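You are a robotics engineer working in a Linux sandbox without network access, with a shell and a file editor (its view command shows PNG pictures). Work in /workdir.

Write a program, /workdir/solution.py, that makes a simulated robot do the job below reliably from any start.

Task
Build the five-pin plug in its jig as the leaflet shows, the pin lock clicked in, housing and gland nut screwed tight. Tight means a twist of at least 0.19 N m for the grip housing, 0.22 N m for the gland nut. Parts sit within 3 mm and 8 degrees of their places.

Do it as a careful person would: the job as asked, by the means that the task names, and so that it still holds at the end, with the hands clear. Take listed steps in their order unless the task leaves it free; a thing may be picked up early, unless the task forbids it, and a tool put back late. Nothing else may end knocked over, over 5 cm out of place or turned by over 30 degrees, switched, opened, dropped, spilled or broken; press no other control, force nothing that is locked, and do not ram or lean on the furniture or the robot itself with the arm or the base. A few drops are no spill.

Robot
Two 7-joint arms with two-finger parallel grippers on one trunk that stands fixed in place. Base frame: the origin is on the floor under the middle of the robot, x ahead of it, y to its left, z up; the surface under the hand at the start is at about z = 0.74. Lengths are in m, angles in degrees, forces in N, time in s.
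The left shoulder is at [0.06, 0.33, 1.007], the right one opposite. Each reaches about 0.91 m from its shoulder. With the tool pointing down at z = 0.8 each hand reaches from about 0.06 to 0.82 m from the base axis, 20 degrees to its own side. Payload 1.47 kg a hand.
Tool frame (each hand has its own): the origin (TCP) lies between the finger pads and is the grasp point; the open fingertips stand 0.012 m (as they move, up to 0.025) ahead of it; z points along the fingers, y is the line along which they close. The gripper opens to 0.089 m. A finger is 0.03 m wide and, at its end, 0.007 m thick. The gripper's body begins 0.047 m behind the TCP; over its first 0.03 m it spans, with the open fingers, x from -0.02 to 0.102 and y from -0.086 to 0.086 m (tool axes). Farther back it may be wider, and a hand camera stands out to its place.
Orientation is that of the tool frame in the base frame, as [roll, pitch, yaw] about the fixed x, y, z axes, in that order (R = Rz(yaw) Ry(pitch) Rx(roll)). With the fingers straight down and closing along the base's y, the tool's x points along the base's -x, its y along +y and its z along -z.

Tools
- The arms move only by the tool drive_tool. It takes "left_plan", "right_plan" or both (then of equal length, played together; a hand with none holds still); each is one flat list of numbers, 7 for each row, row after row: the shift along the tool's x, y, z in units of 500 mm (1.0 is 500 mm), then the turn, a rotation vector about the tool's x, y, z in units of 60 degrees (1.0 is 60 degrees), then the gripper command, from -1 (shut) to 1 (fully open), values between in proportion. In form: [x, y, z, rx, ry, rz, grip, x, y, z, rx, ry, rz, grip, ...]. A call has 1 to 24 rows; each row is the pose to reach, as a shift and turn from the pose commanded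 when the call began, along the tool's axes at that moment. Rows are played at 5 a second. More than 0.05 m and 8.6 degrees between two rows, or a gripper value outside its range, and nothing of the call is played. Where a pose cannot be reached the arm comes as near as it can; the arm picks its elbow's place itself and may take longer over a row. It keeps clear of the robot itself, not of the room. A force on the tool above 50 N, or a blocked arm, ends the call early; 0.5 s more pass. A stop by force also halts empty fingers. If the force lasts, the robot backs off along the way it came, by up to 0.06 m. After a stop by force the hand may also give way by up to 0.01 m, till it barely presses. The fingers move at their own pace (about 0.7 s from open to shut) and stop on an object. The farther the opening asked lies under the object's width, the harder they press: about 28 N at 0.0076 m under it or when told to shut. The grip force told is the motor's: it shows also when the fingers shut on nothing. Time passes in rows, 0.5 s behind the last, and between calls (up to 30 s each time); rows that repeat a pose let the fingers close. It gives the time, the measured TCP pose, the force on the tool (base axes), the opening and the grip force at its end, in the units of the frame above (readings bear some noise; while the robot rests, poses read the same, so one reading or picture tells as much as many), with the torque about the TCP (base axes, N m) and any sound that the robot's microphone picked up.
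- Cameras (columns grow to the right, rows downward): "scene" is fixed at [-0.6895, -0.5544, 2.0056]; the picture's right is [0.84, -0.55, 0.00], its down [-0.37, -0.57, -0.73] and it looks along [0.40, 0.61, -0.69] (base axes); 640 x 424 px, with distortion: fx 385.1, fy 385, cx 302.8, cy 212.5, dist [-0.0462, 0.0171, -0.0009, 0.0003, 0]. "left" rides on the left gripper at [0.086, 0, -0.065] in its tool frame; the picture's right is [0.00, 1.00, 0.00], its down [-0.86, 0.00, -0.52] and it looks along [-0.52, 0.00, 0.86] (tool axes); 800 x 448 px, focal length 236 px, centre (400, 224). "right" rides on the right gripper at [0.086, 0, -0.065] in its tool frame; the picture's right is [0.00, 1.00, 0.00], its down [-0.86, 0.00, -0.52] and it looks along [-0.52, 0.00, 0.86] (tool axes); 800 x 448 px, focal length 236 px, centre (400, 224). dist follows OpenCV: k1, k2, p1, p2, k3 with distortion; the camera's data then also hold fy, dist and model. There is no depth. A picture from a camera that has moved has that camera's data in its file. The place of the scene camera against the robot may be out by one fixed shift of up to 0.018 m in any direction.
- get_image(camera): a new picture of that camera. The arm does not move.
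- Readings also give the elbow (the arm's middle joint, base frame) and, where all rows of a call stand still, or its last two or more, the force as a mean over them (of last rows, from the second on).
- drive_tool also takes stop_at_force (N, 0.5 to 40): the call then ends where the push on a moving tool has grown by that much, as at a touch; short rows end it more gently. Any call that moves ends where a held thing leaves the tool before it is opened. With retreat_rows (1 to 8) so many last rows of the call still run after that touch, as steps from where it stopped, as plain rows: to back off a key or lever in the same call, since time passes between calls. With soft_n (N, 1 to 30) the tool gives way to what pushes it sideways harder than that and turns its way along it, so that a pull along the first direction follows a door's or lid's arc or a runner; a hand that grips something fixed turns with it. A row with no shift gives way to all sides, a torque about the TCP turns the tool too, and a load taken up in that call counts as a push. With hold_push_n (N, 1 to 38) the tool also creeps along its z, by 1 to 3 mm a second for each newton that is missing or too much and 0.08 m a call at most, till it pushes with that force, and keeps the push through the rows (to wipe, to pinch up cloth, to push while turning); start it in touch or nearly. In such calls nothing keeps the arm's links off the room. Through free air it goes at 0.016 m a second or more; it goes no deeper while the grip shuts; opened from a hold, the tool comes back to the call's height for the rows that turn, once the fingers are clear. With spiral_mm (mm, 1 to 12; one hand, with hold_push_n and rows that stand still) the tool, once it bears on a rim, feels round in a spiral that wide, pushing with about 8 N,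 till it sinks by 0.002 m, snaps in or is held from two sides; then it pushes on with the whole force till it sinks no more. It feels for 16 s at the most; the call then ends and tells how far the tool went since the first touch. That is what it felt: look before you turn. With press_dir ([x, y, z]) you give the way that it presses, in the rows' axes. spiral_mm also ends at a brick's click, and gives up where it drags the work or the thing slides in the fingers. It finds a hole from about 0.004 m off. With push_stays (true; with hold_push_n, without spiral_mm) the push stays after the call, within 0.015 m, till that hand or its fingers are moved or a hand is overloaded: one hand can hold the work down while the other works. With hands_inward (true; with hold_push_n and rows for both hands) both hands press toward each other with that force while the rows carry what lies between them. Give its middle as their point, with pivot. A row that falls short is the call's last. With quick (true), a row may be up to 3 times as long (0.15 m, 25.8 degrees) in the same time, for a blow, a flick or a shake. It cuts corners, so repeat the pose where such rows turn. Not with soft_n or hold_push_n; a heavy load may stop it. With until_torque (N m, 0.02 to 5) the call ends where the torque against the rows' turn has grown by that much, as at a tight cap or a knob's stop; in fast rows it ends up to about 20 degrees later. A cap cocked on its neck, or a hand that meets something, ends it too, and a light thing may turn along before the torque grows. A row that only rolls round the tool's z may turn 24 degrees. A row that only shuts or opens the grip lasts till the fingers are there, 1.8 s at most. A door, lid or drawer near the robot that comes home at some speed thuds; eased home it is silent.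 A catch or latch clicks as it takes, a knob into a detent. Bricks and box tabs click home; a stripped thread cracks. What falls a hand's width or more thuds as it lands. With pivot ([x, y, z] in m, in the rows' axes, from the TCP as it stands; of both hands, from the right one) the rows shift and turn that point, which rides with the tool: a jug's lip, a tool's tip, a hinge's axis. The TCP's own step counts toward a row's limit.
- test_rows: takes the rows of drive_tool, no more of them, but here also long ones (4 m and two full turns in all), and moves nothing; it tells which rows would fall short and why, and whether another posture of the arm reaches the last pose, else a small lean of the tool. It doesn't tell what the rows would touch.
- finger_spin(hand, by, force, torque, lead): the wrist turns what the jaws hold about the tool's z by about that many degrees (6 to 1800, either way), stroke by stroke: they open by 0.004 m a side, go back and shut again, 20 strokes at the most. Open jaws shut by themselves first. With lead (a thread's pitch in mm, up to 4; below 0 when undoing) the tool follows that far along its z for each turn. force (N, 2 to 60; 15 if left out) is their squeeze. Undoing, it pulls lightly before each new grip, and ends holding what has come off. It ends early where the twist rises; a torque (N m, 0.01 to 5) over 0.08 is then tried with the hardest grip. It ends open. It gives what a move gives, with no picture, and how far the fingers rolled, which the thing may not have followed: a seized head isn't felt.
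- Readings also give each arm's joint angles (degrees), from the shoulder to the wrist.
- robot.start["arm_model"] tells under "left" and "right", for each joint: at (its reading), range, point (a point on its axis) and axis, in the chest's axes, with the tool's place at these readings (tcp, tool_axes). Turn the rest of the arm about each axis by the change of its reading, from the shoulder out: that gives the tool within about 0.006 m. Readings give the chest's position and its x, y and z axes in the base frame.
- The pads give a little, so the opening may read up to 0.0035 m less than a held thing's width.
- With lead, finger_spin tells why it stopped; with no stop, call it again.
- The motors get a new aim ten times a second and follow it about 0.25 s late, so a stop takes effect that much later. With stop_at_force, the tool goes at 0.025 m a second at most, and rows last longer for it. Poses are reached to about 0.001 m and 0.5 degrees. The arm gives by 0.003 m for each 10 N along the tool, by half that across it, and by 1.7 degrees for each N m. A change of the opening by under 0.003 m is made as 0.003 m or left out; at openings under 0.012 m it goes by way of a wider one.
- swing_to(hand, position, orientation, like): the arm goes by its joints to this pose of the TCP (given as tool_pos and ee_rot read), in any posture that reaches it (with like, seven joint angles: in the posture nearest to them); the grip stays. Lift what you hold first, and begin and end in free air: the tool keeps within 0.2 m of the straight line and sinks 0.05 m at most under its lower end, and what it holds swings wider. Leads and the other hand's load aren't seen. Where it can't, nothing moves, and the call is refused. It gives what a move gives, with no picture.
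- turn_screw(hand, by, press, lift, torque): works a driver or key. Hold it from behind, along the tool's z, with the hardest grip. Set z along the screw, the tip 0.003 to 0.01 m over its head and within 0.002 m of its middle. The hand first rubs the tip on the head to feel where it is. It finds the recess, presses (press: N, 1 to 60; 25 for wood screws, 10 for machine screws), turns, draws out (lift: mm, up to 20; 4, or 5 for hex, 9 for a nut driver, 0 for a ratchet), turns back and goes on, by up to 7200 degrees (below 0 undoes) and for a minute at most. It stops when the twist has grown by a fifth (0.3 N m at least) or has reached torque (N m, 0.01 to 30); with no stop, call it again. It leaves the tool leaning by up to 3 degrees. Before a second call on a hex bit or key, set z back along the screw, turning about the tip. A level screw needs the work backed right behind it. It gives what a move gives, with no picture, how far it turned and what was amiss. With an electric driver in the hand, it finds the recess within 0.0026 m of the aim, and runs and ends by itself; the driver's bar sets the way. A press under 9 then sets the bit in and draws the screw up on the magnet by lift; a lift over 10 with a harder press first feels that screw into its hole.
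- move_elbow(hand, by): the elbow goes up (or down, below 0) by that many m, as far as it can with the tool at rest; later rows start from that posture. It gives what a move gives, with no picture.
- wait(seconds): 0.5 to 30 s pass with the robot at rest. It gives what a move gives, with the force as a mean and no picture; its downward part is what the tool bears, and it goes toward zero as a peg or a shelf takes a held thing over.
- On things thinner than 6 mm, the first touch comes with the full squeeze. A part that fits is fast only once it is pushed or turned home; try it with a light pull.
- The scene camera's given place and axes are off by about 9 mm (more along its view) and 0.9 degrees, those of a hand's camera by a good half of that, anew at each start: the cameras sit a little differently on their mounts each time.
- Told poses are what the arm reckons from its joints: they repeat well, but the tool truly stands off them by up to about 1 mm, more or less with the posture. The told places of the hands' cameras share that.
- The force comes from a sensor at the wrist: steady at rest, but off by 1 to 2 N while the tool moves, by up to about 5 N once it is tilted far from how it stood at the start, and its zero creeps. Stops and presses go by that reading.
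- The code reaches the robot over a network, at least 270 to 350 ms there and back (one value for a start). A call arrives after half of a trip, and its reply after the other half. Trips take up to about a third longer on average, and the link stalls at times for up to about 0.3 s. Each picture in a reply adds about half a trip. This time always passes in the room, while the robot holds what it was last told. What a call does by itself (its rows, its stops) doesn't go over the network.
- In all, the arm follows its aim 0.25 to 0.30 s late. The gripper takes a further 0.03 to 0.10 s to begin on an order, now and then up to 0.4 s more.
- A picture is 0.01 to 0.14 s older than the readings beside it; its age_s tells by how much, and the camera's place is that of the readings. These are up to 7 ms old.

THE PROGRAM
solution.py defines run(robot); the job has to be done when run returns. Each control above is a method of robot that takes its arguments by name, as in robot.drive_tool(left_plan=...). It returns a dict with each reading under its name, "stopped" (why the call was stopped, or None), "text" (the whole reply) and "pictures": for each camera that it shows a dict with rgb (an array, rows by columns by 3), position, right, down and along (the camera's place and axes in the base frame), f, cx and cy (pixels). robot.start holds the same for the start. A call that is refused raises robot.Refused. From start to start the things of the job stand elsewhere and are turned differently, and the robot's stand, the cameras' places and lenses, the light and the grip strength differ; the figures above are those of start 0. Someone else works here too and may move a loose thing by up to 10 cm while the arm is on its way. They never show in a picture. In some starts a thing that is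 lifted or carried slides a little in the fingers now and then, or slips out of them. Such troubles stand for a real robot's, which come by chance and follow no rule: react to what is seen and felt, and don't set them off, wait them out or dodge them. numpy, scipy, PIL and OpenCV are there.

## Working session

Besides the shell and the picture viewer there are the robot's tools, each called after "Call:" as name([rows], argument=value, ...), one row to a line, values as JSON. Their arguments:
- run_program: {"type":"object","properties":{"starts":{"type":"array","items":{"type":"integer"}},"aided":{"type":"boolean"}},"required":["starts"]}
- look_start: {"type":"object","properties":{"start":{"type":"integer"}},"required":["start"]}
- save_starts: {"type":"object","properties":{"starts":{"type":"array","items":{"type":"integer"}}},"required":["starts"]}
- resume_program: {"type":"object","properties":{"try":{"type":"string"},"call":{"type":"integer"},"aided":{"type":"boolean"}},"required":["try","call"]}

Start 0 reads:
time: 0.0
left_tool_pos: [0.3407, 0.6157, 1.0779]
left_ee_rot: [180.0, 0.0, -180.0]
left_force: [0.0, 0.0, 0.0]
left_moment: [0.0, 0.0, 0.0]
left_width: 0.0887
left_grip_force: 0.0
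left_joint angles: [-54.5, -15.3, 7.7, 114.4, 2.1, 80.8, 132.6]
left_elbow: [0.05, 0.304, 1.3031]
right_tool_pos: [0.4735, -0.201, 0.9922]
right_ee_rot: [-179.9, 0.0, 179.9]
right_force: [0.0, 0.0, 0.0]
right_moment: [0.0, 0.0, 0.0]
right_width: 0.0887
right_grip_force: 0.1
right_joint angles: [106.3, -40.6, -71.1, 118.6, -38.7, 79.8, -131.3]
right_elbow: [0.1568, -0.487, 1.2409]
chest position: [-0.0, 0.0, 1.0069]
chest axes: [[1.0, -0.0002, 0.0], [0.0002, 1.0, 0.0], [0.0, 0.0, 1.0]]
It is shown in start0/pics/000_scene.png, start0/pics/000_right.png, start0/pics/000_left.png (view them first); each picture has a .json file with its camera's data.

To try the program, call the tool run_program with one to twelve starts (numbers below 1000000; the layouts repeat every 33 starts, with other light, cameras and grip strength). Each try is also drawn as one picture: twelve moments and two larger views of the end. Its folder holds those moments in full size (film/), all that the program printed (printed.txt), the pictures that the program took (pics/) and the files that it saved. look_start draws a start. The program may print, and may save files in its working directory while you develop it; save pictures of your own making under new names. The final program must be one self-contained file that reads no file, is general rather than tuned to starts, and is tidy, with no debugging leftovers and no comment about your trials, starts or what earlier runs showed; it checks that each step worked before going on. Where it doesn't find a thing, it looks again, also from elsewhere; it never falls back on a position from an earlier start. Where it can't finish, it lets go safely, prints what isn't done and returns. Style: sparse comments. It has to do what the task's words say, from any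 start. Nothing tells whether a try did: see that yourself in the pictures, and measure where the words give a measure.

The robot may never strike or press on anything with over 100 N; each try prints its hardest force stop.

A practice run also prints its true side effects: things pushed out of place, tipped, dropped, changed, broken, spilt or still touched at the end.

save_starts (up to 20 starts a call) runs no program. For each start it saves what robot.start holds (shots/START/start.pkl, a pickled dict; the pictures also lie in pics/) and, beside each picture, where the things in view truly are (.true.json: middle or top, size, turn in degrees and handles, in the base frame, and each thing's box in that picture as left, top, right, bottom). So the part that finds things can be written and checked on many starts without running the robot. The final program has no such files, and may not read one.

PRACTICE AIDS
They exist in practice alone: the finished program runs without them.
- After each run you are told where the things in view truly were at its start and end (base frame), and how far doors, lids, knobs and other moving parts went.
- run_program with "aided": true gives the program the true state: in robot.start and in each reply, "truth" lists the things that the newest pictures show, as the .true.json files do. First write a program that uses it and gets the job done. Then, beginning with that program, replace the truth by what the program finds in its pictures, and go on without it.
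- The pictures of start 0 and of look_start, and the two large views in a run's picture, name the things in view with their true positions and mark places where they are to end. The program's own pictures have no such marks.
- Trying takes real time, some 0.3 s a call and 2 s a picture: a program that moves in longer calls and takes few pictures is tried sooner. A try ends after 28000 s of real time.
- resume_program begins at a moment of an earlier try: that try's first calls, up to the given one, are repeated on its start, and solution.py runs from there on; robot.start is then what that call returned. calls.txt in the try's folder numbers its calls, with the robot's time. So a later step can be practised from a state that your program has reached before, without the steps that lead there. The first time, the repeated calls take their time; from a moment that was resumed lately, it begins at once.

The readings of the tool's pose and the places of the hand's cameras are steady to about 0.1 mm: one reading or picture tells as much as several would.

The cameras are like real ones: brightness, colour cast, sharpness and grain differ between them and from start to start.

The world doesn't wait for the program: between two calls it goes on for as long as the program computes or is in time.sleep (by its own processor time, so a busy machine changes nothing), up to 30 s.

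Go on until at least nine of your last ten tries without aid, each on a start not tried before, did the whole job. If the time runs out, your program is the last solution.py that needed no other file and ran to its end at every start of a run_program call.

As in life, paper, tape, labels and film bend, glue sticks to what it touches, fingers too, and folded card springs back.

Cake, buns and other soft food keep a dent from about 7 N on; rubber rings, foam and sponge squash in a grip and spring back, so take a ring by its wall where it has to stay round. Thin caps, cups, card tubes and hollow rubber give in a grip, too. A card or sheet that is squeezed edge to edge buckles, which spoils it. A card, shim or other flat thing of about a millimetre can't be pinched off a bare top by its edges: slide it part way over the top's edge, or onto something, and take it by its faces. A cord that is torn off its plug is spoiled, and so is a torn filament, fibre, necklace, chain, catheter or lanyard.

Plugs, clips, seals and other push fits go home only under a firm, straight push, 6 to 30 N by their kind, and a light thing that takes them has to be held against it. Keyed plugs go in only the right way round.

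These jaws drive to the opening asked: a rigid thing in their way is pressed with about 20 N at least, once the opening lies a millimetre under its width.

```bash
cd /workdir; ls -laR . | head -50; cat start0/pics/*.json; nproc; free -g; python3 -c "import cv2, numpy, scipy; print(cv2.__version__, numpy.__version__, scipy.__version__)"
```

```text
.:
total 16
drwxr-xr-x  4 agent agent 4096 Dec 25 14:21 .
drwxr-xr-x 22 root  root  4096 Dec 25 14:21 ..
drwxr-xr-x  2 agent agent 4096 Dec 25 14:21 pics
drwxr-xr-x  3 agent agent 4096 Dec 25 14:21 start0

./pics:
total 8
drwxr-xr-x 2 agent agent 4096 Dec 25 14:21 .
drwxr-xr-x 4 agent agent 4096 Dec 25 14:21 ..

./start0:
total 12
drwxr-xr-x 3 agent agent 4096 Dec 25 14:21 .
drwxr-xr-x 4 agent agent 4096 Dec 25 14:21 ..
drwxr-xr-x 2 agent agent 4096 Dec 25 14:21 pics

./start0/pics:
total 1304
drwxr-xr-x 2 agent agent   4096 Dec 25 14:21 .
drwxr-xr-x 3 agent agent   4096 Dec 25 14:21 ..
-rw-r--r-- 1 agent agent    196 Jan  1  1970 000_left.json
-rw-r--r-- 1 agent agent 431490 Jan  1  1970 000_left.png
-rw-r--r-- 1 agent agent    197 Jan  1  1970 000_right.json
-rw-r--r-- 1 agent agent 411855 Jan  1  1970 000_right.png
-rw-r--r-- 1 agent agent    276 Jan  1  1970 000_scene.json
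-rw-r--r-- 1 agent agent 464370 Jan  1  1970 000_scene.png
{"position": [0.2546, 0.6151, 1.142], "right": [0.0022, 1.0, -0.0006], "down": [0.8561, -0.0016, 0.5169], "along": [0.5169, -0.0017, -0.8561], "f": 235.5, "cx": 400.0, "cy": 224.0, "age_s": 0.121}{"position": [0.3861, -0.201, 1.0561], "right": [0.0035, 1.0, -0.0013], "down": [0.8562, -0.0024, 0.5167], "along": [0.5167, -0.0029, -0.8562], "f": 235.5, "cx": 400.0, "cy": 224.0, "age_s": 0.104}{"position": [-0.6895, -0.5544, 2.0056], "right": [0.8382, -0.5453, 0.0], "down": [-0.374, -0.5749, -0.7277], "along": [0.3969, 0.61, -0.6859], "f": 385.1, "cx": 302.8, "cy": 212.5, "fy": 385.0, "dist": [-0.0462, 0.0171, -0.0009, 0.0003, 0], "model": "radial", "age_s": 0.115}2
               total        used        free      shared  buff/cache   available
Mem:               3           0           3           0           0           3
Swap:              0           0           0
4.12.0 2.3.5 1.16.1
```

View /workdir/start0/pics/000_scene.png

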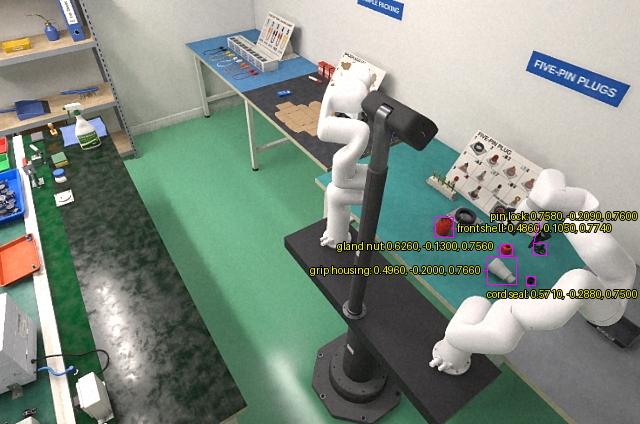

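View /workdir/start0/pics/000_right.png

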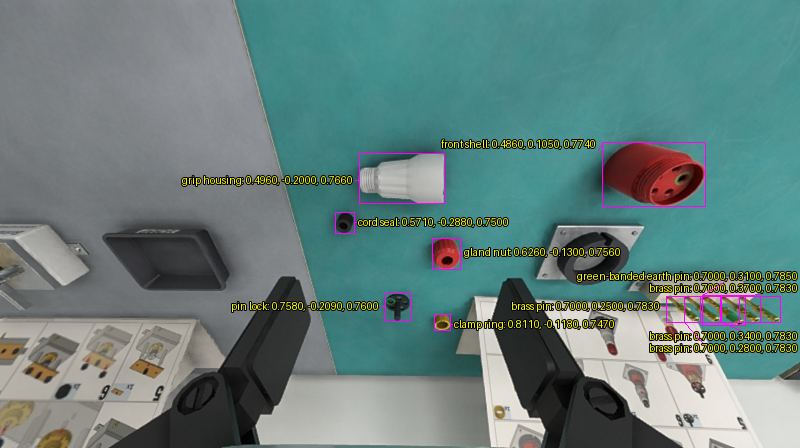

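View /workdir/start0/pics/000_left.png

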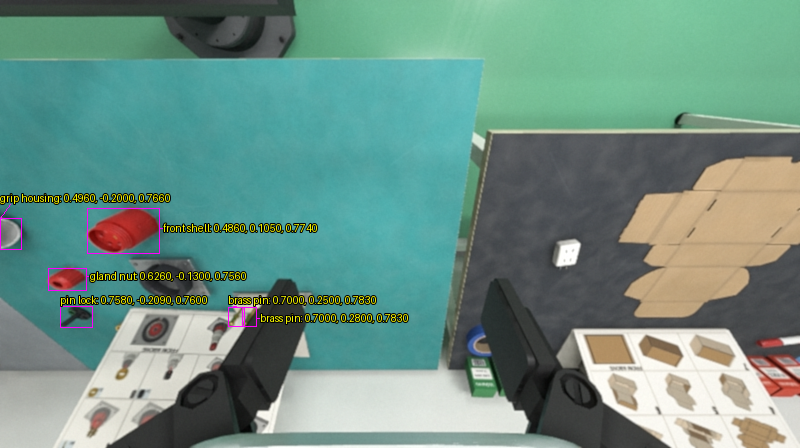

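Call:
save_starts(starts=[0,1,2,3,4,5,6,7,8,9,10,11,12,13,14,15,16,17,18,19])

```text
shots/0: start.pkl, pics/000_scene.true.json, pics/000_right.true.json, pics/000_left.true.json
shots/1: start.pkl, pics/000_scene.true.json, pics/000_right.true.json, pics/000_left.true.json
shots/2: start.pkl, pics/000_scene.true.json, pics/000_right.true.json, pics/000_left.true.json
shots/3: start.pkl, pics/000_scene.true.json, pics/000_right.true.json, pics/000_left.true.json
shots/4: start.pkl, pics/000_scene.true.json, pics/000_right.true.json, pics/000_left.true.json
shots/5: start.pkl, pics/000_scene.true.json, pics/000_right.true.json, pics/000_left.true.json
shots/6: start.pkl, pics/000_scene.true.json, pics/000_right.true.json, pics/000_left.true.json
shots/7: start.pkl, pics/000_scene.true.json, pics/000_right.true.json, pics/000_left.true.json
shots/8: start.pkl, pics/000_scene.true.json, pics/000_right.true.json, pics/000_left.true.json
shots/9: start.pkl, pics/000_scene.true.json, pics/000_right.true.json, pics/000_left.true.json
shots/10: start.pkl, pics/000_scene.true.json, pics/000_right.true.json, pics/000_left.true.json
shots/11: start.pkl, pics/000_scene.true.json, pics/000_right.true.json, pics/000_left.true.json
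shots/12: start.pkl, pics/000_scene.true.json, pics/000_right.true.json, pics/000_left.true.json
shots/13: start.pkl, pics/000_scene.true.json, pics/000_right.true.json, pics/000_left.true.json
shots/14: start.pkl, pics/000_scene.true.json, pics/000_right.true.json, pics/000_left.true.json
shots/15: start.pkl, pics/000_scene.true.json, pics/000_right.true.json, pics/000_left.true.json
shots/16: start.pkl, pics/000_scene.true.json, pics/000_right.true.json, pics/000_left.true.json
shots/17: start.pkl, pics/000_scene.true.json, pics/000_right.true.json, pics/000_left.true.json
shots/18: start.pkl, pics/000_scene.true.json, pics/000_right.true.json, pics/000_left.true.json
shots/19: start.pkl, pics/000_scene.true.json, pics/000_right.true.json, pics/000_left.true.json
```

```bash
cd /workdir; ls shots/0 shots/0/pics; cat shots/0/pics/000_right.true.json; echo; cat shots/0/pics/000_scene.true.json; echo; python3 -c "
import pickle
d=pickle.load(open('shots/0/start.pkl','rb'))
for k,v in d.items():
    if k=='pictures':
        for c,p in v.items(): print(c,{a:(b if a!='rgb' else b.shape) for a,b in p.items()})
    else: print(k,v)
"
```

```text
shots/0:
pics
start.pkl

shots/0/pics:
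000_left.json
000_left.png
000_left.true.json
000_right.json
000_right.png
000_right.true.json
000_scene.json
000_scene.png
000_scene.true.json
{"time_s": 0.0, "things": [{"name": "front shell", "centre": [0.486, 0.105, 0.774], "size": [0.063, 0.067, 0.068], "yaw": -165.0, "tilt": 0, "foot_top_z": [0.74, 0.808], "box": [602, 142, 705, 206]}, {"name": "brass pin", "centre": [0.7, 0.37, 0.783], "size": [0.013, 0.013, 0.074], "yaw": -90.0, "tilt": 0, "foot_top_z": [0.746, 0.82], "box": [739, 296, 780, 322]}, {"name": "brass pin", "centre": [0.7, 0.34, 0.783], "size": [0.013, 0.013, 0.074], "yaw": -90.0, "tilt": 0, "foot_top_z": [0.746, 0.82], "box": [721, 296, 760, 322]}, {"name": "green-banded earth pin", "centre": [0.7, 0.31, 0.785], "size": [0.015, 0.015, 0.079], "yaw": -90.0, "tilt": 0, "foot_top_z": [0.746, 0.825], "box": [702, 295, 745, 325]}, {"name": "brass pin", "centre": [0.7, 0.28, 0.783], "size": [0.013, 0.013, 0.074], "yaw": -90.0, "tilt": 0, "foot_top_z": [0.746, 0.82], "box": [684, 296, 720, 322]}, {"name": "brass pin", "centre": [0.7, 0.25, 0.783], "size": [0.013, 0.013, 0.074], "yaw": -90.0, "tilt": 0, "foot_top_z": [0.746, 0.82], "box": [666, 296, 700, 322]}, {"name": "cord seal", "centre": [0.571, -0.288, 0.75], "size": [0.024, 0.024, 0.021], "yaw": -40.0, "tilt": 0, "foot_top_z": [0.74, 0.761], "box": [335, 212, 354, 233]}, {"name": "clamp ring", "centre": [0.811, -0.118, 0.747], "size": [0.031, 0.031, 0.014], "yaw": -174.0, "tilt": 0, "foot_top_z": [0.74, 0.754], "box": [434, 314, 450, 330]}, {"name": "pin lock", "centre": [0.758, -0.209, 0.76], "size": [0.048, 0.048, 0.039], "yaw": -27.0, "tilt": 0, "foot_top_z": [0.74, 0.779], "box": [385, 293, 410, 321]}, {"name": "grip housing", "centre": [0.496, -0.2, 0.766], "size": [0.061, 0.061, 0.105], "yaw": -85.0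, "tilt": 99, "foot_top_z": [0.728, 0.805], "box": [359, 153, 444, 203]}, {"name": "gland nut", "centre": [0.626, -0.13, 0.756], "size": [0.042, 0.042, 0.032], "yaw": -93.0, "tilt": 0, "foot_top_z": [0.74, 0.772], "box": [432, 238, 460, 269]}]}
{"time_s": 0.0, "things": [{"name": "front shell", "centre": [0.486, 0.105, 0.774], "size": [0.063, 0.067, 0.068], "yaw": -165.0, "tilt": 0, "foot_top_z": [0.74, 0.808], "box": [435, 217, 453, 237]}, {"name": "brass pin", "centre": [0.7, 0.37, 0.783], "size": [0.013, 0.013, 0.074], "yaw": -90.0, "tilt": 0, "foot_top_z": [0.746, 0.82]}, {"name": "brass pin", "centre": [0.7, 0.34, 0.783], "size": [0.013, 0.013, 0.074], "yaw": -90.0, "tilt": 0, "foot_top_z": [0.746, 0.82]}, {"name": "green-banded earth pin", "centre": [0.7, 0.31, 0.785], "size": [0.015, 0.015, 0.079], "yaw": -90.0, "tilt": 0, "foot_top_z": [0.746, 0.825]}, {"name": "brass pin", "centre": [0.7, 0.28, 0.783], "size": [0.013, 0.013, 0.074], "yaw": -90.0, "tilt": 0, "foot_top_z": [0.746, 0.82]}, {"name": "brass pin", "centre": [0.7, 0.25, 0.783], "size": [0.013, 0.013, 0.074], "yaw": -90.0, "tilt": 0, "foot_top_z": [0.746, 0.82]}, {"name": "cord seal", "centre": [0.571, -0.288, 0.75], "size": [0.024, 0.024, 0.021], "yaw": -40.0, "tilt": 0, "foot_top_z": [0.74, 0.761], "box": [526, 276, 535, 285]}, {"name": "clamp ring", "centre": [0.811, -0.118, 0.747], "size": [0.031, 0.031, 0.014], "yaw": -174.0, "tilt": 0, "foot_top_z": [0.74, 0.754]}, {"name": "pin lock", "centre": [0.758, -0.209, 0.76], "size": [0.048, 0.048, 0.039], "yaw": -27.0, "tilt": 0, "foot_top_z": [0.74, 0.779], "box": [533, 243, 546, 255]}, {"name": "grip housing", "centre": [0.496, -0.2, 0.766], "size": [0.061, 0.061, 0.105], "yaw": -85.0, "tilt": 99, "foot_top_z": [0.728, 0.805], "box": [487, 257, 516, 284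]}, {"name": "gland nut", "centre": [0.626, -0.13, 0.756], "size": [0.042, 0.042, 0.032], "yaw": -93.0, "tilt": 0, "foot_top_z": [0.74, 0.772], "box": [500, 244, 512, 255]}]}
stopped None
text time: 0.0
left_tool_pos: [0.3407, 0.6157, 1.0779]
left_ee_rot: [180.0, 0.0, -180.0]
left_force: [0.0, 0.0, 0.0]
left_moment: [0.0, 0.0, 0.0]
left_width: 0.0887
left_grip_force: 0.0
left_joint angles: [-54.5, -15.3, 7.7, 114.4, 2.1, 80.8, 132.6]
left_elbow: [0.05, 0.304, 1.3031]
right_tool_pos: [0.4735, -0.201, 0.9922]
right_ee_rot: [-179.9, 0.0, 179.9]
right_force: [0.0, 0.0, 0.0]
right_moment: [0.0, 0.0, 0.0]
right_width: 0.0887
right_grip_force: 0.1
right_joint angles: [106.3, -40.6, -71.1, 118.6, -38.7, 79.8, -131.3]
right_elbow: [0.1568, -0.487, 1.2409]
chest position: [-0.0, 0.0, 1.0069]
chest axes: [[1.0, -0.0002, 0.0], [0.0002, 1.0, 0.0], [0.0, 0.0, 1.0]]
time 0.0
left_tool_pos [0.3407, 0.6157, 1.0779]
left_ee_rot [180.0, 0.0, -180.0]
left_force [0.0, 0.0, 0.0]
left_moment [0.0, 0.0, 0.0]
left_width 0.0887
left_grip_force 0.0
left_joint angles [-54.5, -15.3, 7.7, 114.4, 2.1, 80.8, 132.6]
left_elbow [0.05, 0.304, 1.3031]
right_tool_pos [0.4735, -0.201, 0.9922]
right_ee_rot [-179.9, 0.0, 179.9]
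right_force [0.0, 0.0, 0.0]
right_moment [0.0, 0.0, 0.0]
right_width 0.0887
right_grip_force 0.1
right_joint angles [106.3, -40.6, -71.1, 118.6, -38.7, 79.8, -131.3]
right_elbow [0.1568, -0.487, 1.2409]
chest position [-0.0, 0.0, 1.0069]
chest axes [[1.0, -0.0002, 0.0], [0.0002, 1.0, 0.0], [0.0, 0.0, 1.0]]
scene {'position': array([-0.6895, -0.5544,  2.0056]), 'right': array([ 0.8382, -0.5453,  0.    ]), 'down': array([-0.374 , -0.5749, -0.7277]), 'along': array([ 0.3969,  0.61  , -0.6859]), 'f': 385.1, 'cx': 302.8, 'cy': 212.5, 'fy': 385.0, 'dist': array([-0.0462,  0.0171, -0.0009,  0.0003,  0.    ]), 'model': 'radial', 'age_s': 0.115, 'rgb': (424, 640, 3)}
right {'position': array([ 0.3861, -0.201 ,  1.0561]), 'right': array([ 0.0035,  1.    , -0.0013]), 'down': array([ 0.8562, -0.0024,  0.5167]), 'along': array([ 0.5167, -0.0029, -0.8562]), 'f': 235.5, 'cx': 400.0, 'cy': 224.0, 'age_s': 0.104, 'rgb': (448, 800, 3)}
left {'position': array([0.2546, 0.6151, 1.142 ]), 'right': array([ 2.2e-03,  1.0e+00, -6.0e-04]), 'down': array([ 0.8561, -0.0016,  0.5169]), 'along': array([ 0.5169, -0.0017, -0.8561]), 'f': 235.5, 'cx': 400.0, 'cy': 224.0, 'age_s': 0.121, 'rgb': (448, 800, 3)}
arm_model {'left': {'at': [-54.51, -15.33, 7.73, 114.45, 2.06, 80.76, 132.59], 'range': [[-175.0, 175.0], [-116.0, 118.0], [-175.0, 175.0], [-3.0, 181.0], [-175.0, 175.0], [-95.0, 178.0], [-175.0, 175.0]], 'point': [[0.06, 0.33, 0.0], [0.06, 0.33, 0.0], [0.015, 0.2669, 0.2826], [0.0499, 0.3037, 0.2963], [0.2893, 0.5597, 0.3177], [0.2893, 0.5597, 0.3177], [0.3407, 0.6156, 0.2207]], 'axis': [[0.0, 0.0, -1.0], [-0.8142, 0.5806, 0.0], [0.1535, 0.2152, -0.9644], [-0.7315, 0.6809, 0.0356], [-0.6683, -0.7263, 0.1607], [-0.7359, 0.6771, 0.0001], [0.0002, 0.0001, 1.0]], 'slides': [False, False, False, False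, False, False, False], 'tcp': [0.3407, 0.6156, 0.0709], 'tool_axes': [[-1.0, 0.0004, 0.0002], [0.0004, 1.0, -0.0001], [-0.0002, -0.0001, -1.0]]}, 'right': {'at': [106.25, -40.57, -71.11, 118.57, -38.72, 79.8, -131.25], 'range': [[-175.0, 175.0], [-116.0, 118.0], [-175.0, 175.0], [-3.0, 181.0], [-175.0, 175.0], [-95.0, 178.0], [-175.0, 175.0]], 'point': [[0.06, -0.33, 0.0], [0.06, -0.33, 0.0], [0.1133, -0.5129, 0.2226], [0.1574, -0.4867, 0.2336], [0.4236, -0.2576, 0.232], [0.4236, -0.2576, 0.232], [0.4738, -0.2007, 0.1349]], 'axis': [[0.0, 0.0, 1.0], [-0.96, -0.2799, 0.0], [0.182, -0.6244, 0.7596], [-0.5119, 0.5994, 0.6154], [0.6502, 0.7385, -0.1784], [-0.7506, 0.6608, -0.0002], [-0.0007, -0.0011, -1.0]], 'slides': [False, False, False, False, False, False, False], 'tcp': [0.4737, -0.2009, -0.0149], 'tool_axes': [[-1.0, 0.0018, 0.0007], [0.0018, 1.0, -0.0011], [-0.0007, -0.0011, -1.0]]}}
```

Call:
save_starts(starts=[20,21,22,23,24,25,26,27,28,29,30,31,32])

```text
shots/20: start.pkl, pics/000_scene.true.json, pics/000_right.true.json, pics/000_left.true.json
shots/21: start.pkl, pics/000_scene.true.json, pics/000_right.true.json, pics/000_left.true.json
shots/22: start.pkl, pics/000_scene.true.json, pics/000_right.true.json, pics/000_left.true.json
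shots/23: start.pkl, pics/000_scene.true.json, pics/000_right.true.json, pics/000_left.true.json
shots/24: start.pkl, pics/000_scene.true.json, pics/000_right.true.json, pics/000_left.true.json
shots/25: start.pkl, pics/000_scene.true.json, pics/000_right.true.json, pics/000_left.true.json
shots/26: start.pkl, pics/000_scene.true.json, pics/000_right.true.json, pics/000_left.true.json
shots/27: start.pkl, pics/000_scene.true.json, pics/000_right.true.json, pics/000_left.true.json
shots/28: start.pkl, pics/000_scene.true.json, pics/000_right.true.json, pics/000_left.true.json
shots/29: start.pkl, pics/000_scene.true.json, pics/000_right.true.json, pics/000_left.true.json
shots/30: start.pkl, pics/000_scene.true.json, pics/000_right.true.json, pics/000_left.true.json
shots/31: start.pkl, pics/000_scene.true.json, pics/000_right.true.json, pics/000_left.true.json
shots/32: start.pkl, pics/000_scene.true.json, pics/000_right.true.json, pics/000_left.true.json
```

```bash
cd /workdir; cat > /tmp/a.py <<'E'
import json,pickle,glob
import numpy as np, cv2
for s in range(33):
    d=pickle.load(open(f'shots/{s}/start.pkl','rb'))
    th={}
    for c in ['scene','right','left']:
        for t in json.load(open(f'shots/{s}/pics/000_{c}.true.json'))['things']:
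            th[(t['name'],tuple(t['centre']))]=t
    print('---',s,d['left_tool_pos'],d['left_ee_rot'],d['right_tool_pos'],d['right_ee_rot'],d['chest position'], d['pictures']['right']['f'])
    print('   '+' | '.join(f"{k[0].split()[-1] if 'pin lock' not in k[0] else 'lock'}{'E' if 'earth' in k[0] else ''} {k[1][0]:.3f},{k[1][1]:.3f},{k[1][2]:.3f} y{t['yaw']:.0f} t{t['tilt']}" for k,t in th.items()))
ims=[]
for s in range(33):
    d=pickle.load(open(f'shots/{s}/start.pkl','rb'))
    im=d['pictures']['right']['rgb'][:,:,::-1].copy()
    cv2.putText(im,str(s),(10,30),0,1,(0,0,255),2)
    ims.append(im)
import os
os.makedirs('v',exist_ok=True)
for k in range(0,33,6):
    g=ims[k:k+6]
    while len(g)<6: g.append(np.zeros_like(ims[0]))
    cv2.imwrite(f'v/r{k}.png',np.vstack([np.hstack(g[i:i+2]) for i in (0,2,4)]))
E
python3 /tmp/a.py
```

```text
--- 0 [0.3407, 0.6157, 1.0779] [180.0, 0.0, -180.0] [0.4735, -0.201, 0.9922] [-179.9, 0.0, 179.9] [-0.0, 0.0, 1.0069] 235.5
   shell 0.486,0.105,0.774 y-165 t0 | pin 0.700,0.370,0.783 y-90 t0 | pin 0.700,0.340,0.783 y-90 t0 | pinE 0.700,0.310,0.785 y-90 t0 | pin 0.700,0.280,0.783 y-90 t0 | pin 0.700,0.250,0.783 y-90 t0 | seal 0.571,-0.288,0.750 y-40 t0 | ring 0.811,-0.118,0.747 y-174 t0 | lock 0.758,-0.209,0.760 y-27 t0 | housing 0.496,-0.200,0.766 y-85 t99 | nut 0.626,-0.130,0.756 y-93 t0
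--- 1 [0.4368, 0.2332, 0.9998] [179.6, 0.1, 179.8] [0.5357, -0.2309, 0.9926] [180.0, 0.0, 180.0] [-0.0001, 0.0001, 1.007] 235.5
   shell 0.734,0.049,0.774 y21 t0 | pin 0.700,0.270,0.783 y-90 t0 | pin 0.700,0.240,0.783 y-90 t0 | pinE 0.700,0.210,0.785 y-90 t0 | pin 0.700,0.180,0.783 y-90 t0 | pin 0.700,0.150,0.783 y-90 t0 | seal 0.759,-0.334,0.750 y-8 t0 | ring 0.432,-0.060,0.747 y-161 t0 | lock 0.667,-0.264,0.760 y-149 t0 | housing 0.421,-0.283,0.766 y-163 t99 | nut 0.617,0.135,0.756 y125 t0
--- 2 [0.4656, 0.3197, 1.0542] [-180.0, 0.2, 179.9] [0.4496, -0.1095, 1.0202] [180.0, 0.0, -180.0] [0.0001, -0.0, 1.0069] 235.5
   shell 0.490,0.266,0.774 y89 t0 | pin 0.700,0.320,0.783 y-90 t0 | pin 0.700,0.290,0.783 y-90 t0 | pinE 0.700,0.260,0.785 y-90 t0 | pin 0.700,0.230,0.783 y-90 t0 | pin 0.700,0.200,0.783 y-90 t0 | seal 0.528,0.014,0.750 y87 t0 | ring 0.519,-0.122,0.747 y-135 t0 | lock 0.595,-0.211,0.760 y35 t0 | housing 0.678,-0.062,0.766 y21 t99 | nut 0.719,0.080,0.756 y155 t0
--- 3 [0.4189, 0.1966, 1.0181] [180.0, 0.0, 180.0] [0.5754, -0.249, 0.9964] [180.0, 0.0, -180.0] [0.0002, -0.0002, 1.007] 235.5
   shell 0.812,0.220,0.774 y19 t0 | pin 0.700,0.170,0.783 y-90 t0 | pin 0.700,0.140,0.783 y-90 t0 | pinE 0.700,0.110,0.785 y-90 t0 | pin 0.700,0.080,0.783 y-90 t0 | pin 0.700,0.050,0.783 y-90 t0 | seal 0.602,-0.249,0.750 y71 t0 | ring 0.645,-0.433,0.747 y-166 t0 | lock 0.563,-0.339,0.760 y-101 t0 | housing 0.749,-0.148,0.766 y69 t99 | nut 0.753,-0.026,0.756 y-18 t0 | leaflet 0.913,-0.159,0.873 y-91 t0
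--- 4 [0.4512, 0.6671, 1.0369] [-180.0, 0.0, 180.0] [0.4963, -0.2638, 1.0106] [-180.0, 0.0, 180.0] [0.0001, -0.0, 1.007] 235.5Traceback (most recent call last):
  File "/tmp/a.py", line 10, in <module>
    print('   '+' | '.join(f"{k[0].split()[-1] if 'pin lock' not in k[0] else 'lock'}{'E' if 'earth' in k[0] else ''} {k[1][0]:.3f},{k[1][1]:.3f},{k[1][2]:.3f} y{t['yaw']:.0f} t{t['tilt']}" for k,t in th.items()))
                ~~~~~~~~~~^^^^^^^^^^^^^^^^^^^^^^^^^^^^^^^^^^^^^^^^^^^^^^^^^^^^^^^^^^^^^^^^^^^^^^^^^^^^^^^^^^^^^^^^^^^^^^^^^^^^^^^^^^^^^^^^^^^^^^^^^^^^^^^^^^^^^^^^^^^^^^^^^^^^^^^^^^^^^^^^^^^^^^^^^^^^^^^^^^^^^^^^^^
  File "/tmp/a.py", line 10, in <genexpr>
    print('   '+' | '.join(f"{k[0].split()[-1] if 'pin lock' not in k[0] else 'lock'}{'E' if 'earth' in k[0] else ''} {k[1][0]:.3f},{k[1][1]:.3f},{k[1][2]:.3f} y{t['yaw']:.0f} t{t['tilt']}" for k,t in th.items()))
                                                                                                                                                                  ~^^^^^^^
KeyError: 'yaw'
```

```bash
cd /workdir; sed -i "s/y{t\['yaw'\]:.0f} t{t\['tilt'\]}/y{t.get('yaw',999):.0f} t{t.get('tilt')}/" /tmp/a.py; python3 /tmp/a.py | sed 's/ t0//g; s/,0.783 y-90//g' | tail -n +9
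```

```text
--- 4 [0.4512, 0.6671, 1.0369] [-180.0, 0.0, 180.0] [0.4963, -0.2638, 1.0106] [-180.0, 0.0, 180.0] [0.0001, -0.0, 1.007] 235.5
   shell 0.791,0.277,0.774 y120 | pin 0.700,0.220 | pin 0.700,0.190 | pinE 0.700,0.160,0.785 y-90 | pin 0.700,0.130 | pin 0.700,0.100 | seal 0.709,-0.396,0.750 y-7 | ring 0.527,-0.337,0.747 y72 | lock 0.752,-0.007,0.760 y-54 | housing 0.729,-0.107,0.766 y115 t99 | nut 0.685,-0.333,0.756 y-21 | adapter 0.568,0.821,0.749 y10 | wall 0.483,0.956,0.741 y999 tNone | top 0.483,0.990,0.741 y999 tNone
--- 5 [0.332, 0.6242, 1.0406] [180.0, 0.0, -179.9] [0.3713, -0.1237, 1.0696] [-180.0, 0.0, 180.0] [-0.0001, -0.0, 1.0071] 235.5
   shell 0.575,0.182,0.774 y-47 | pin 0.700,0.270 | pin 0.700,0.240 | pinE 0.700,0.210,0.785 y-90 | pin 0.700,0.180 | pin 0.700,0.150 | seal 0.696,0.071,0.750 y35 | ring 0.629,-0.324,0.747 y-172 | lock 0.703,-0.109,0.760 y84 | housing 0.585,-0.141,0.766 y178 t99 | nut 0.672,-0.218,0.756 y28 | adapter 0.568,0.871,0.749 y10
--- 6 [0.4487, 0.2947, 1.0077] [-180.0, 0.0, -180.0] [0.3813, -0.5686, 1.0742] [-180.0, 0.0, -180.0] [0.0002, 0.0001, 1.0069] 235.5
   shell 0.782,-0.070,0.774 y119 | pin 0.750,0.320 | pin 0.750,0.290 | pinE 0.750,0.260,0.785 y-90 | pin 0.750,0.230 | pin 0.750,0.200 | seal 0.657,-0.088,0.750 y-31 | ring 0.629,-0.272,0.747 y-99 | lock 0.538,-0.080,0.760 y100 | housing 0.698,-0.214,0.766 y95 t99 | nut 0.644,0.207,0.756 y85
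--- 7 [0.4084, 0.2179, 1.0476] [180.0, 0.0, -180.0] [0.4417, -0.1386, 1.0662] [-180.0, 0.0, 179.9] [-0.0001, 0.0001, 1.007] 235.5
   shell 0.601,-0.158,0.774 y130 | pin 0.700,0.270 | pin 0.700,0.240 | pinE 0.700,0.210,0.785 y-90 | pin 0.700,0.180 | pin 0.700,0.150 | seal 0.576,-0.407,0.750 y-13 | ring 0.756,-0.274,0.747 y-78 | lock 0.538,0.133,0.760 y147 | housing 0.733,-0.059,0.766 y-105 t99 | nut 0.752,0.099,0.756 y-157
--- 8 [0.3855, 0.5638, 1.0721] [179.9, 0.0, 179.8] [0.4085, -0.2174, 1.0957] [-180.0, 0.0, -180.0] [-0.0001, 0.0, 1.0071] 235.5
   shell 0.480,-0.052,0.774 y-173 | pin 0.700,0.170 | pin 0.700,0.140 | pinE 0.700,0.110,0.785 y-90 | pin 0.700,0.080 | pin 0.700,0.050 | seal 0.659,0.009,0.750 y-37 | ring 0.506,-0.150,0.747 y162 | lock 0.481,-0.437,0.760 y-173 | housing 0.592,-0.270,0.766 y111 t99 | nut 0.756,-0.197,0.756 y36 | adapter 0.568,0.771,0.749 y10
--- 9 [0.4629, 0.6526, 1.097] [179.9, 0.0, 179.9] [0.5597, -0.2433, 0.9899] [-180.0, 0.0, -180.0] [0.0001, 0.0, 1.0071] 235.5
   shell 0.509,0.094,0.774 y-71 | pin 0.700,0.220 | pin 0.700,0.190 | pinE 0.700,0.160,0.785 y-90 | pin 0.700,0.130 | pin 0.700,0.100 | seal 0.505,-0.403,0.750 y-139 | ring 0.549,-0.230,0.747 y-166 | lock 0.719,-0.319,0.760 y112 | housing 0.675,-0.460,0.766 y-20 t99 | nut 0.750,0.017,0.756 y176 | adapter 0.568,0.821,0.749 y10 | leaflet 0.916,-0.057,0.873 y-90
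--- 10 [0.4546, 0.2373, 1.0746] [179.9, 0.0, 180.0] [0.437, -0.1516, 1.0247] [179.9, 0.1, 180.0] [0.0001, -0.0001, 1.0069] 235.5
   shell 0.499,0.043,0.774 y80 | pin 0.700,0.270 | pin 0.700,0.240 | pinE 0.700,0.210,0.785 y-90 | pin 0.700,0.180 | pin 0.700,0.150 | seal 0.734,-0.269,0.750 y79 | ring 0.609,-0.220,0.747 y-92 | lock 0.731,0.047,0.760 y-5 | housing 0.844,-0.336,0.766 y-164 t99 | nut 0.653,-0.122,0.756 y-3
--- 11 [0.353, 0.6025, 1.0274] [-180.0, -0.1, 180.0] [0.4331, -0.1629, 1.0443] [179.9, 0.0, 180.0] [-0.0002, 0.0001, 1.007] 235.5
   shell 0.749,0.092,0.774 y-2 | pin 0.700,0.270 | pin 0.700,0.240 | pinE 0.700,0.210,0.785 y-90 | pin 0.700,0.180 | pin 0.700,0.150 | seal 0.748,-0.230,0.750 y52 | ring 0.521,-0.118,0.747 y-132 | lock 0.418,-0.138,0.760 y-118 | housing 0.636,-0.214,0.766 y-146 t99 | nut 0.763,-0.145,0.756 y133 | adapter 0.568,0.871,0.749 y10
--- 12 [0.3486, 0.6081, 1.0798] [179.8, 0.0, 179.9] [0.4262, -0.1805, 1.0822] [-179.9, 0.1, 180.0] [-0.0002, 0.0, 1.007] 235.5
   shell 0.533,0.228,0.774 y-144 | pin 0.700,0.270 | pin 0.700,0.240 | pinE 0.700,0.210,0.785 y-90 | pin 0.700,0.180 | pin 0.700,0.150 | seal 0.543,-0.248,0.750 y-62 | ring 0.583,-0.386,0.747 y-119 | lock 0.470,-0.195,0.760 y18 | housing 0.698,-0.324,0.766 y23 t99 | nut 0.560,-0.132,0.756 y-116
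--- 13 [0.4744, 0.2457, 0.9947] [179.9, 0.0, -179.9] [0.4235, -0.1864, 1.0634] [180.0, 0.0, 179.9] [0.0001, -0.0, 1.0069] 235.5
   shell 0.471,-0.012,0.774 y-32 | pin 0.700,0.220 | pin 0.700,0.190 | pinE 0.700,0.160,0.785 y-90 | pin 0.700,0.130 | pin 0.700,0.100 | seal 0.769,0.052,0.750 y55 | ring 0.741,-0.426,0.747 y-77 | lock 0.586,0.156,0.760 y162 | housing 0.738,-0.277,0.766 y3 t99 | nut 0.594,-0.227,0.756 y-28
--- 14 [0.3439, 0.6127, 1.0665] [180.0, 0.0, -180.0] [0.422, -0.1913, 1.0757] [179.9, 0.1, 179.9] [0.0001, 0.0, 1.007] 235.5
   shell 0.811,0.292,0.774 y47 | pin 0.700,0.270 | pin 0.700,0.240 | pinE 0.700,0.210,0.785 y-90 | pin 0.700,0.180 | pin 0.700,0.150 | seal 0.613,-0.273,0.750 y-94 | ring 0.755,-0.301,0.747 y-172 | lock 0.485,-0.082,0.760 y-64 | housing 0.739,-0.169,0.766 y108 t99 | nut 0.591,-0.209,0.756 y-18
--- 15 [0.4224, 0.1887, 1.0674] [-180.0, 0.0, 180.0] [0.4051, -0.2228, 1.061] [-179.9, 0.1, -179.8] [-0.0, 0.0, 1.007] 235.5
   shell 0.523,0.015,0.774 y-103 | pin 0.750,0.270 | pin 0.750,0.240 | pinE 0.750,0.210,0.785 y-90 | pin 0.750,0.180 | pin 0.750,0.150 | seal 0.682,0.109,0.750 y-45 | ring 0.629,-0.091,0.747 y-14 | lock 0.606,-0.242,0.760 y-114 | housing 0.780,0.047,0.766 y71 t99 | nut 0.696,-0.348,0.756 y-172
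--- 16 [0.4109, 0.2126, 1.0711] [180.0, 0.0, 180.0] [0.3672, -0.1362, 1.0786] [180.0, 0.0, -180.0] [-0.0, -0.0, 1.0069] 235.5
   shell 0.516,0.105,0.774 y129 | pin 0.700,0.270 | pin 0.700,0.240 | pinE 0.700,0.210,0.785 y-90 | pin 0.700,0.180 | pin 0.700,0.150 | seal 0.500,-0.121,0.750 y175 | ring 0.558,-0.022,0.747 y-74 | lock 0.732,-0.041,0.760 y143 | housing 0.598,-0.175,0.766 y120 t99 | nut 0.504,-0.180,0.756 y-160
--- 17 [0.4089, 0.2166, 1.0969] [179.9, 0.0, 179.8] [0.4549, -0.0852, 1.0195] [-180.0, 0.0, -180.0] [0.0001, -0.0, 1.007] 235.5
   shell 0.535,0.274,0.774 y-95 | pin 0.700,0.320 | pin 0.700,0.290 | pinE 0.700,0.260,0.785 y-90 | pin 0.700,0.230 | pin 0.700,0.200 | seal 0.568,-0.073,0.750 y145 | ring 0.594,-0.305,0.747 y132 | lock 0.465,-0.052,0.760 y-152 | housing 0.642,-0.199,0.766 y49 t99 | nut 0.726,0.028,0.756 y3
--- 18 [0.448, 0.2853, 1.0393] [179.7, 0.0, 179.7] [0.3847, -0.0722, 1.0819] [180.0, 0.0, 180.0] [-0.0001, 0.0, 1.007] 235.5
   shell 0.539,0.250,0.774 y-130 | pin 0.700,0.370 | pin 0.700,0.340 | pinE 0.700,0.310,0.785 y-90 | pin 0.700,0.280 | pin 0.700,0.250 | seal 0.466,-0.137,0.750 y-51 | ring 0.528,0.005,0.747 y70 | lock 0.643,0.230,0.760 y-117 | housing 0.645,-0.074,0.766 y-107 t99 | nut 0.551,-0.310,0.756 y-162
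--- 19 [0.3451, 0.6115, 1.0125] [179.9, 0.1, 179.9] [0.421, -0.1924, 1.0441] [180.0, 0.0, 180.0] [0.0, 0.0001, 1.0069] 235.5
   shell 0.600,0.139,0.774 y-104 | pin 0.700,0.270 | pin 0.700,0.240 | pinE 0.700,0.210,0.785 y-90 | pin 0.700,0.180 | pin 0.700,0.150 | seal 0.502,-0.055,0.750 y177 | ring 0.409,-0.321,0.747 y45 | lock 0.485,-0.253,0.760 y-16 | housing 0.666,-0.250,0.766 y166 t99 | nut 0.643,-0.126,0.756 y18 | adapter 0.568,0.871,0.749 y10
--- 20 [0.3565, 0.5991, 1.0536] [-180.0, 0.0, -180.0] [0.4269, -0.1793, 1.0608] [-180.0, 0.1, 180.0] [0.0001, 0.0, 1.0068] 235.5
   shell 0.534,0.125,0.774 y163 | pin 0.700,0.270 | pin 0.700,0.240 | pinE 0.700,0.210,0.785 y-90 | pin 0.700,0.180 | pin 0.700,0.150 | seal 0.414,-0.231,0.750 y-57 | ring 0.494,-0.016,0.747 y-160 | lock 0.591,-0.123,0.760 y155 | housing 0.718,-0.242,0.766 y-76 t99 | nut 0.593,-0.247,0.756 y-95
--- 21 [0.4248, 0.1837, 1.07] [180.0, 0.0, 180.0] [0.4233, -0.1873, 1.0185] [179.9, 0.1, 179.9] [0.0001, -0.0001, 1.0071] 235.5
   shell 0.651,0.274,0.774 y142 | pin 0.700,0.170 | pin 0.700,0.140 | pinE 0.700,0.110,0.785 y-90 | pin 0.700,0.080 | pin 0.700,0.050 | seal 0.521,-0.304,0.750 y-64 | ring 0.575,-0.329,0.747 y86 | lock 0.699,-0.318,0.760 y-72 | housing 0.516,-0.191,0.766 y101 t99 | nut 0.449,-0.032,0.756 y-179
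--- 22 [0.4406, 0.6793, 0.992] [179.8, 0.0, 179.9] [0.4278, -0.177, 1.0718] [-180.0, 0.1, -180.0] [0.0, -0.0001, 1.007] 235.5
   shell 0.511,0.121,0.774 y-116 | pin 0.700,0.270 | pin 0.700,0.240 | pinE 0.700,0.210,0.785 y-90 | pin 0.700,0.180 | pin 0.700,0.150 | seal 0.508,-0.077,0.750 y30 | ring 0.658,-0.177,0.747 y25 | lock 0.559,-0.312,0.760 y165 | housing 0.827,-0.325,0.766 y139 t99 | nut 0.489,-0.184,0.756 y-126 | adapter 0.568,0.871,0.749 y10 | wall 0.483,1.006,0.741 y999 tNone | top 0.483,1.040,0.741 y999 tNone
--- 23 [0.4118, 0.2116, 1.0806] [-180.0, 0.0, 180.0] [0.4465, -0.1215, 0.9983] [-180.0, 0.0, 180.0] [-0.0001, -0.0001, 1.0071] 235.5
   shell 0.599,0.213,0.774 y102 | pin 0.700,0.270 | pin 0.700,0.240 | pinE 0.700,0.210,0.785 y-90 | pin 0.700,0.180 | pin 0.700,0.150 | seal 0.387,-0.064,0.750 y-16 | ring 0.660,-0.318,0.747 y35 | lock 0.753,0.008,0.760 y-100 | housing 0.649,-0.205,0.766 y-155 t99 | nut 0.737,-0.107,0.756 y64
--- 24 [0.38, 0.2629, 1.061] [180.0, 0.0, -180.0] [0.5626, -0.092, 0.9919] [-179.9, 0.0, -180.0] [-0.0002, 0.0, 1.0071] 235.5
   shell 0.672,0.441,0.774 y-5 | pin 0.750,0.320 | pin 0.750,0.290 | pinE 0.750,0.260,0.785 y-90 | pin 0.750,0.230 | pin 0.750,0.200 | seal 0.684,-0.157,0.750 y44 | ring 0.787,-0.155,0.747 y-114 | lock 0.563,-0.094,0.760 y134 | housing 0.779,-0.053,0.766 y-108 t99 | nut 0.508,0.025,0.756 y-88
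--- 25 [0.4596, 0.3048, 1.0148] [-179.9, 0.0, 180.0] [0.454, -0.0901, 1.0424] [-180.0, -0.1, 179.9] [0.0001, 0.0003, 1.0066] 235.5
   shell 0.541,0.320,0.774 y-150 | pin 0.700,0.320 | pin 0.700,0.290 | pinE 0.700,0.260,0.785 y-90 | pin 0.700,0.230 | pin 0.700,0.200 | seal 0.397,-0.154,0.750 y-35 | ring 0.556,-0.169,0.747 y56 | lock 0.536,-0.070,0.760 y-123 | housing 0.739,-0.021,0.766 y132 t99 | nut 0.743,-0.173,0.756 y15
--- 26 [0.4546, 0.6629, 1.0325] [180.0, 0.0, -180.0] [0.4317, -0.1672, 1.0361] [-180.0, 0.0, 180.0] [-0.0001, 0.0002, 1.0071] 235.5
   shell 0.484,0.064,0.774 y-99 | pin 0.700,0.220 | pin 0.700,0.190 | pinE 0.700,0.160,0.785 y-90 | pin 0.700,0.130 | pin 0.700,0.100 | seal 0.721,-0.242,0.750 y131 | ring 0.448,-0.139,0.747 y175 | lock 0.572,-0.245,0.760 y-83 | housing 0.706,-0.406,0.766 y-161 t99 | nut 0.730,-0.066,0.756 y-169 | adapter 0.568,0.821,0.749 y10 | wall 0.483,0.956,0.741 y999 tNone | top 0.483,0.990,0.741 y999 tNone
--- 27 [0.3749, 0.2717, 1.0897] [-180.0, 0.1, -179.8] [0.4516, -0.1011, 1.0483] [180.0, -0.1, -180.0] [0.0, 0.0, 1.007] 235.5
   shell 0.744,0.468,0.774 y-151 | pin 0.700,0.370 | pin 0.700,0.340 | pinE 0.700,0.310,0.785 y-90 | pin 0.700,0.280 | pin 0.700,0.250 | seal 0.740,-0.180,0.750 y-5 | ring 0.748,0.027,0.747 y29 | lock 0.751,0.126,0.760 y15 | housing 0.631,-0.109,0.766 y132 t99 | nut 0.492,-0.199,0.756 y157
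--- 28 [0.4508, 0.251, 1.0152] [180.0, 0.1, 180.0] [0.4438, -0.1316, 1.0108] [180.0, 0.0, -180.0] [0.0, 0.0001, 1.007] 235.5
   shell 0.854,0.293,0.774 y58 | pin 0.750,0.270 | pin 0.750,0.240 | pinE 0.750,0.210,0.785 y-90 | pin 0.750,0.180 | pin 0.750,0.150 | seal 0.580,0.012,0.750 y17 | ring 0.763,-0.100,0.747 y-63 | lock 0.703,-0.215,0.760 y-172 | housing 0.479,-0.288,0.766 y47 t99 | nut 0.572,0.075,0.756 y-131
--- 29 [0.4595, 0.6569, 1.0907] [-180.0, 0.0, -180.0] [0.5575, -0.3347, 1.0065] [-179.9, -0.1, 179.9] [-0.0001, -0.0001, 1.0071] 235.5
   shell 0.627,0.245,0.774 y-59 | pin 0.700,0.220 | pin 0.700,0.190 | pinE 0.700,0.160,0.785 y-90 | pin 0.700,0.130 | pin 0.700,0.100 | seal 0.759,-0.247,0.750 y-173 | ring 0.649,-0.285,0.747 y75 | lock 0.735,-0.157,0.760 y100 | housing 0.726,-0.458,0.766 y-4 t99 | nut 0.612,-0.418,0.756 y75 | adapter 0.568,0.821,0.749 y10
--- 30 [0.3523, 0.1709, 1.0962] [179.9, -0.1, 180.0] [0.4596, -0.2689, 1.018] [180.0, 0.0, 180.0] [0.0001, -0.0, 1.0071] 235.5
   shell 0.588,0.203,0.774 y-91 | pin 0.750,0.220 | pin 0.750,0.190 | pinE 0.750,0.160,0.785 y-90 | pin 0.750,0.130 | pin 0.750,0.100 | seal 0.576,-0.059,0.750 y82 | ring 0.725,-0.189,0.747 y33 | lock 0.720,-0.277,0.760 y-176 | housing 0.793,-0.077,0.766 y98 t99 | nut 0.713,-0.347,0.756 y-101
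--- 31 [0.3433, 0.6133, 0.9969] [180.0, 0.0, -180.0] [0.4241, -0.1862, 1.048] [-180.0, 0.1, 179.8] [-0.0001, -0.0, 1.0072] 235.5
   shell 0.646,-0.113,0.774 y-116 | pin 0.700,0.270 | pin 0.700,0.240 | pinE 0.700,0.210,0.785 y-90 | pin 0.700,0.180 | pin 0.700,0.150 | seal 0.604,-0.278,0.750 y122 | ring 0.509,0.039,0.747 y-26 | lock 0.421,0.142,0.760 y31 | housing 0.677,-0.357,0.766 y160 t99 | nut 0.740,-0.012,0.756 y97 | adapter 0.568,0.871,0.749 y10
--- 32 [0.4974, 0.6049, 1.0278] [179.9, 0.1, 179.9] [0.3779, -0.2668, 1.097] [180.0, 0.1, -180.0] [0.0001, -0.0001, 1.007] 235.5
   shell 0.531,-0.130,0.774 y-132 | pin 0.700,0.170 | pin 0.700,0.140 | pinE 0.700,0.110,0.785 y-90 | pin 0.700,0.080 | pin 0.700,0.050 | seal 0.770,-0.315,0.750 y61 | ring 0.703,-0.448,0.747 y166 | lock 0.502,-0.301,0.760 y16 | housing 0.673,-0.341,0.766 y41 t99 | nut 0.674,-0.232,0.756 y-75 | adapter 0.568,0.771,0.749 y10 | wall 0.483,0.906,0.741 y999 tNone | top 0.483,0.940,0.741 y999 tNone
```

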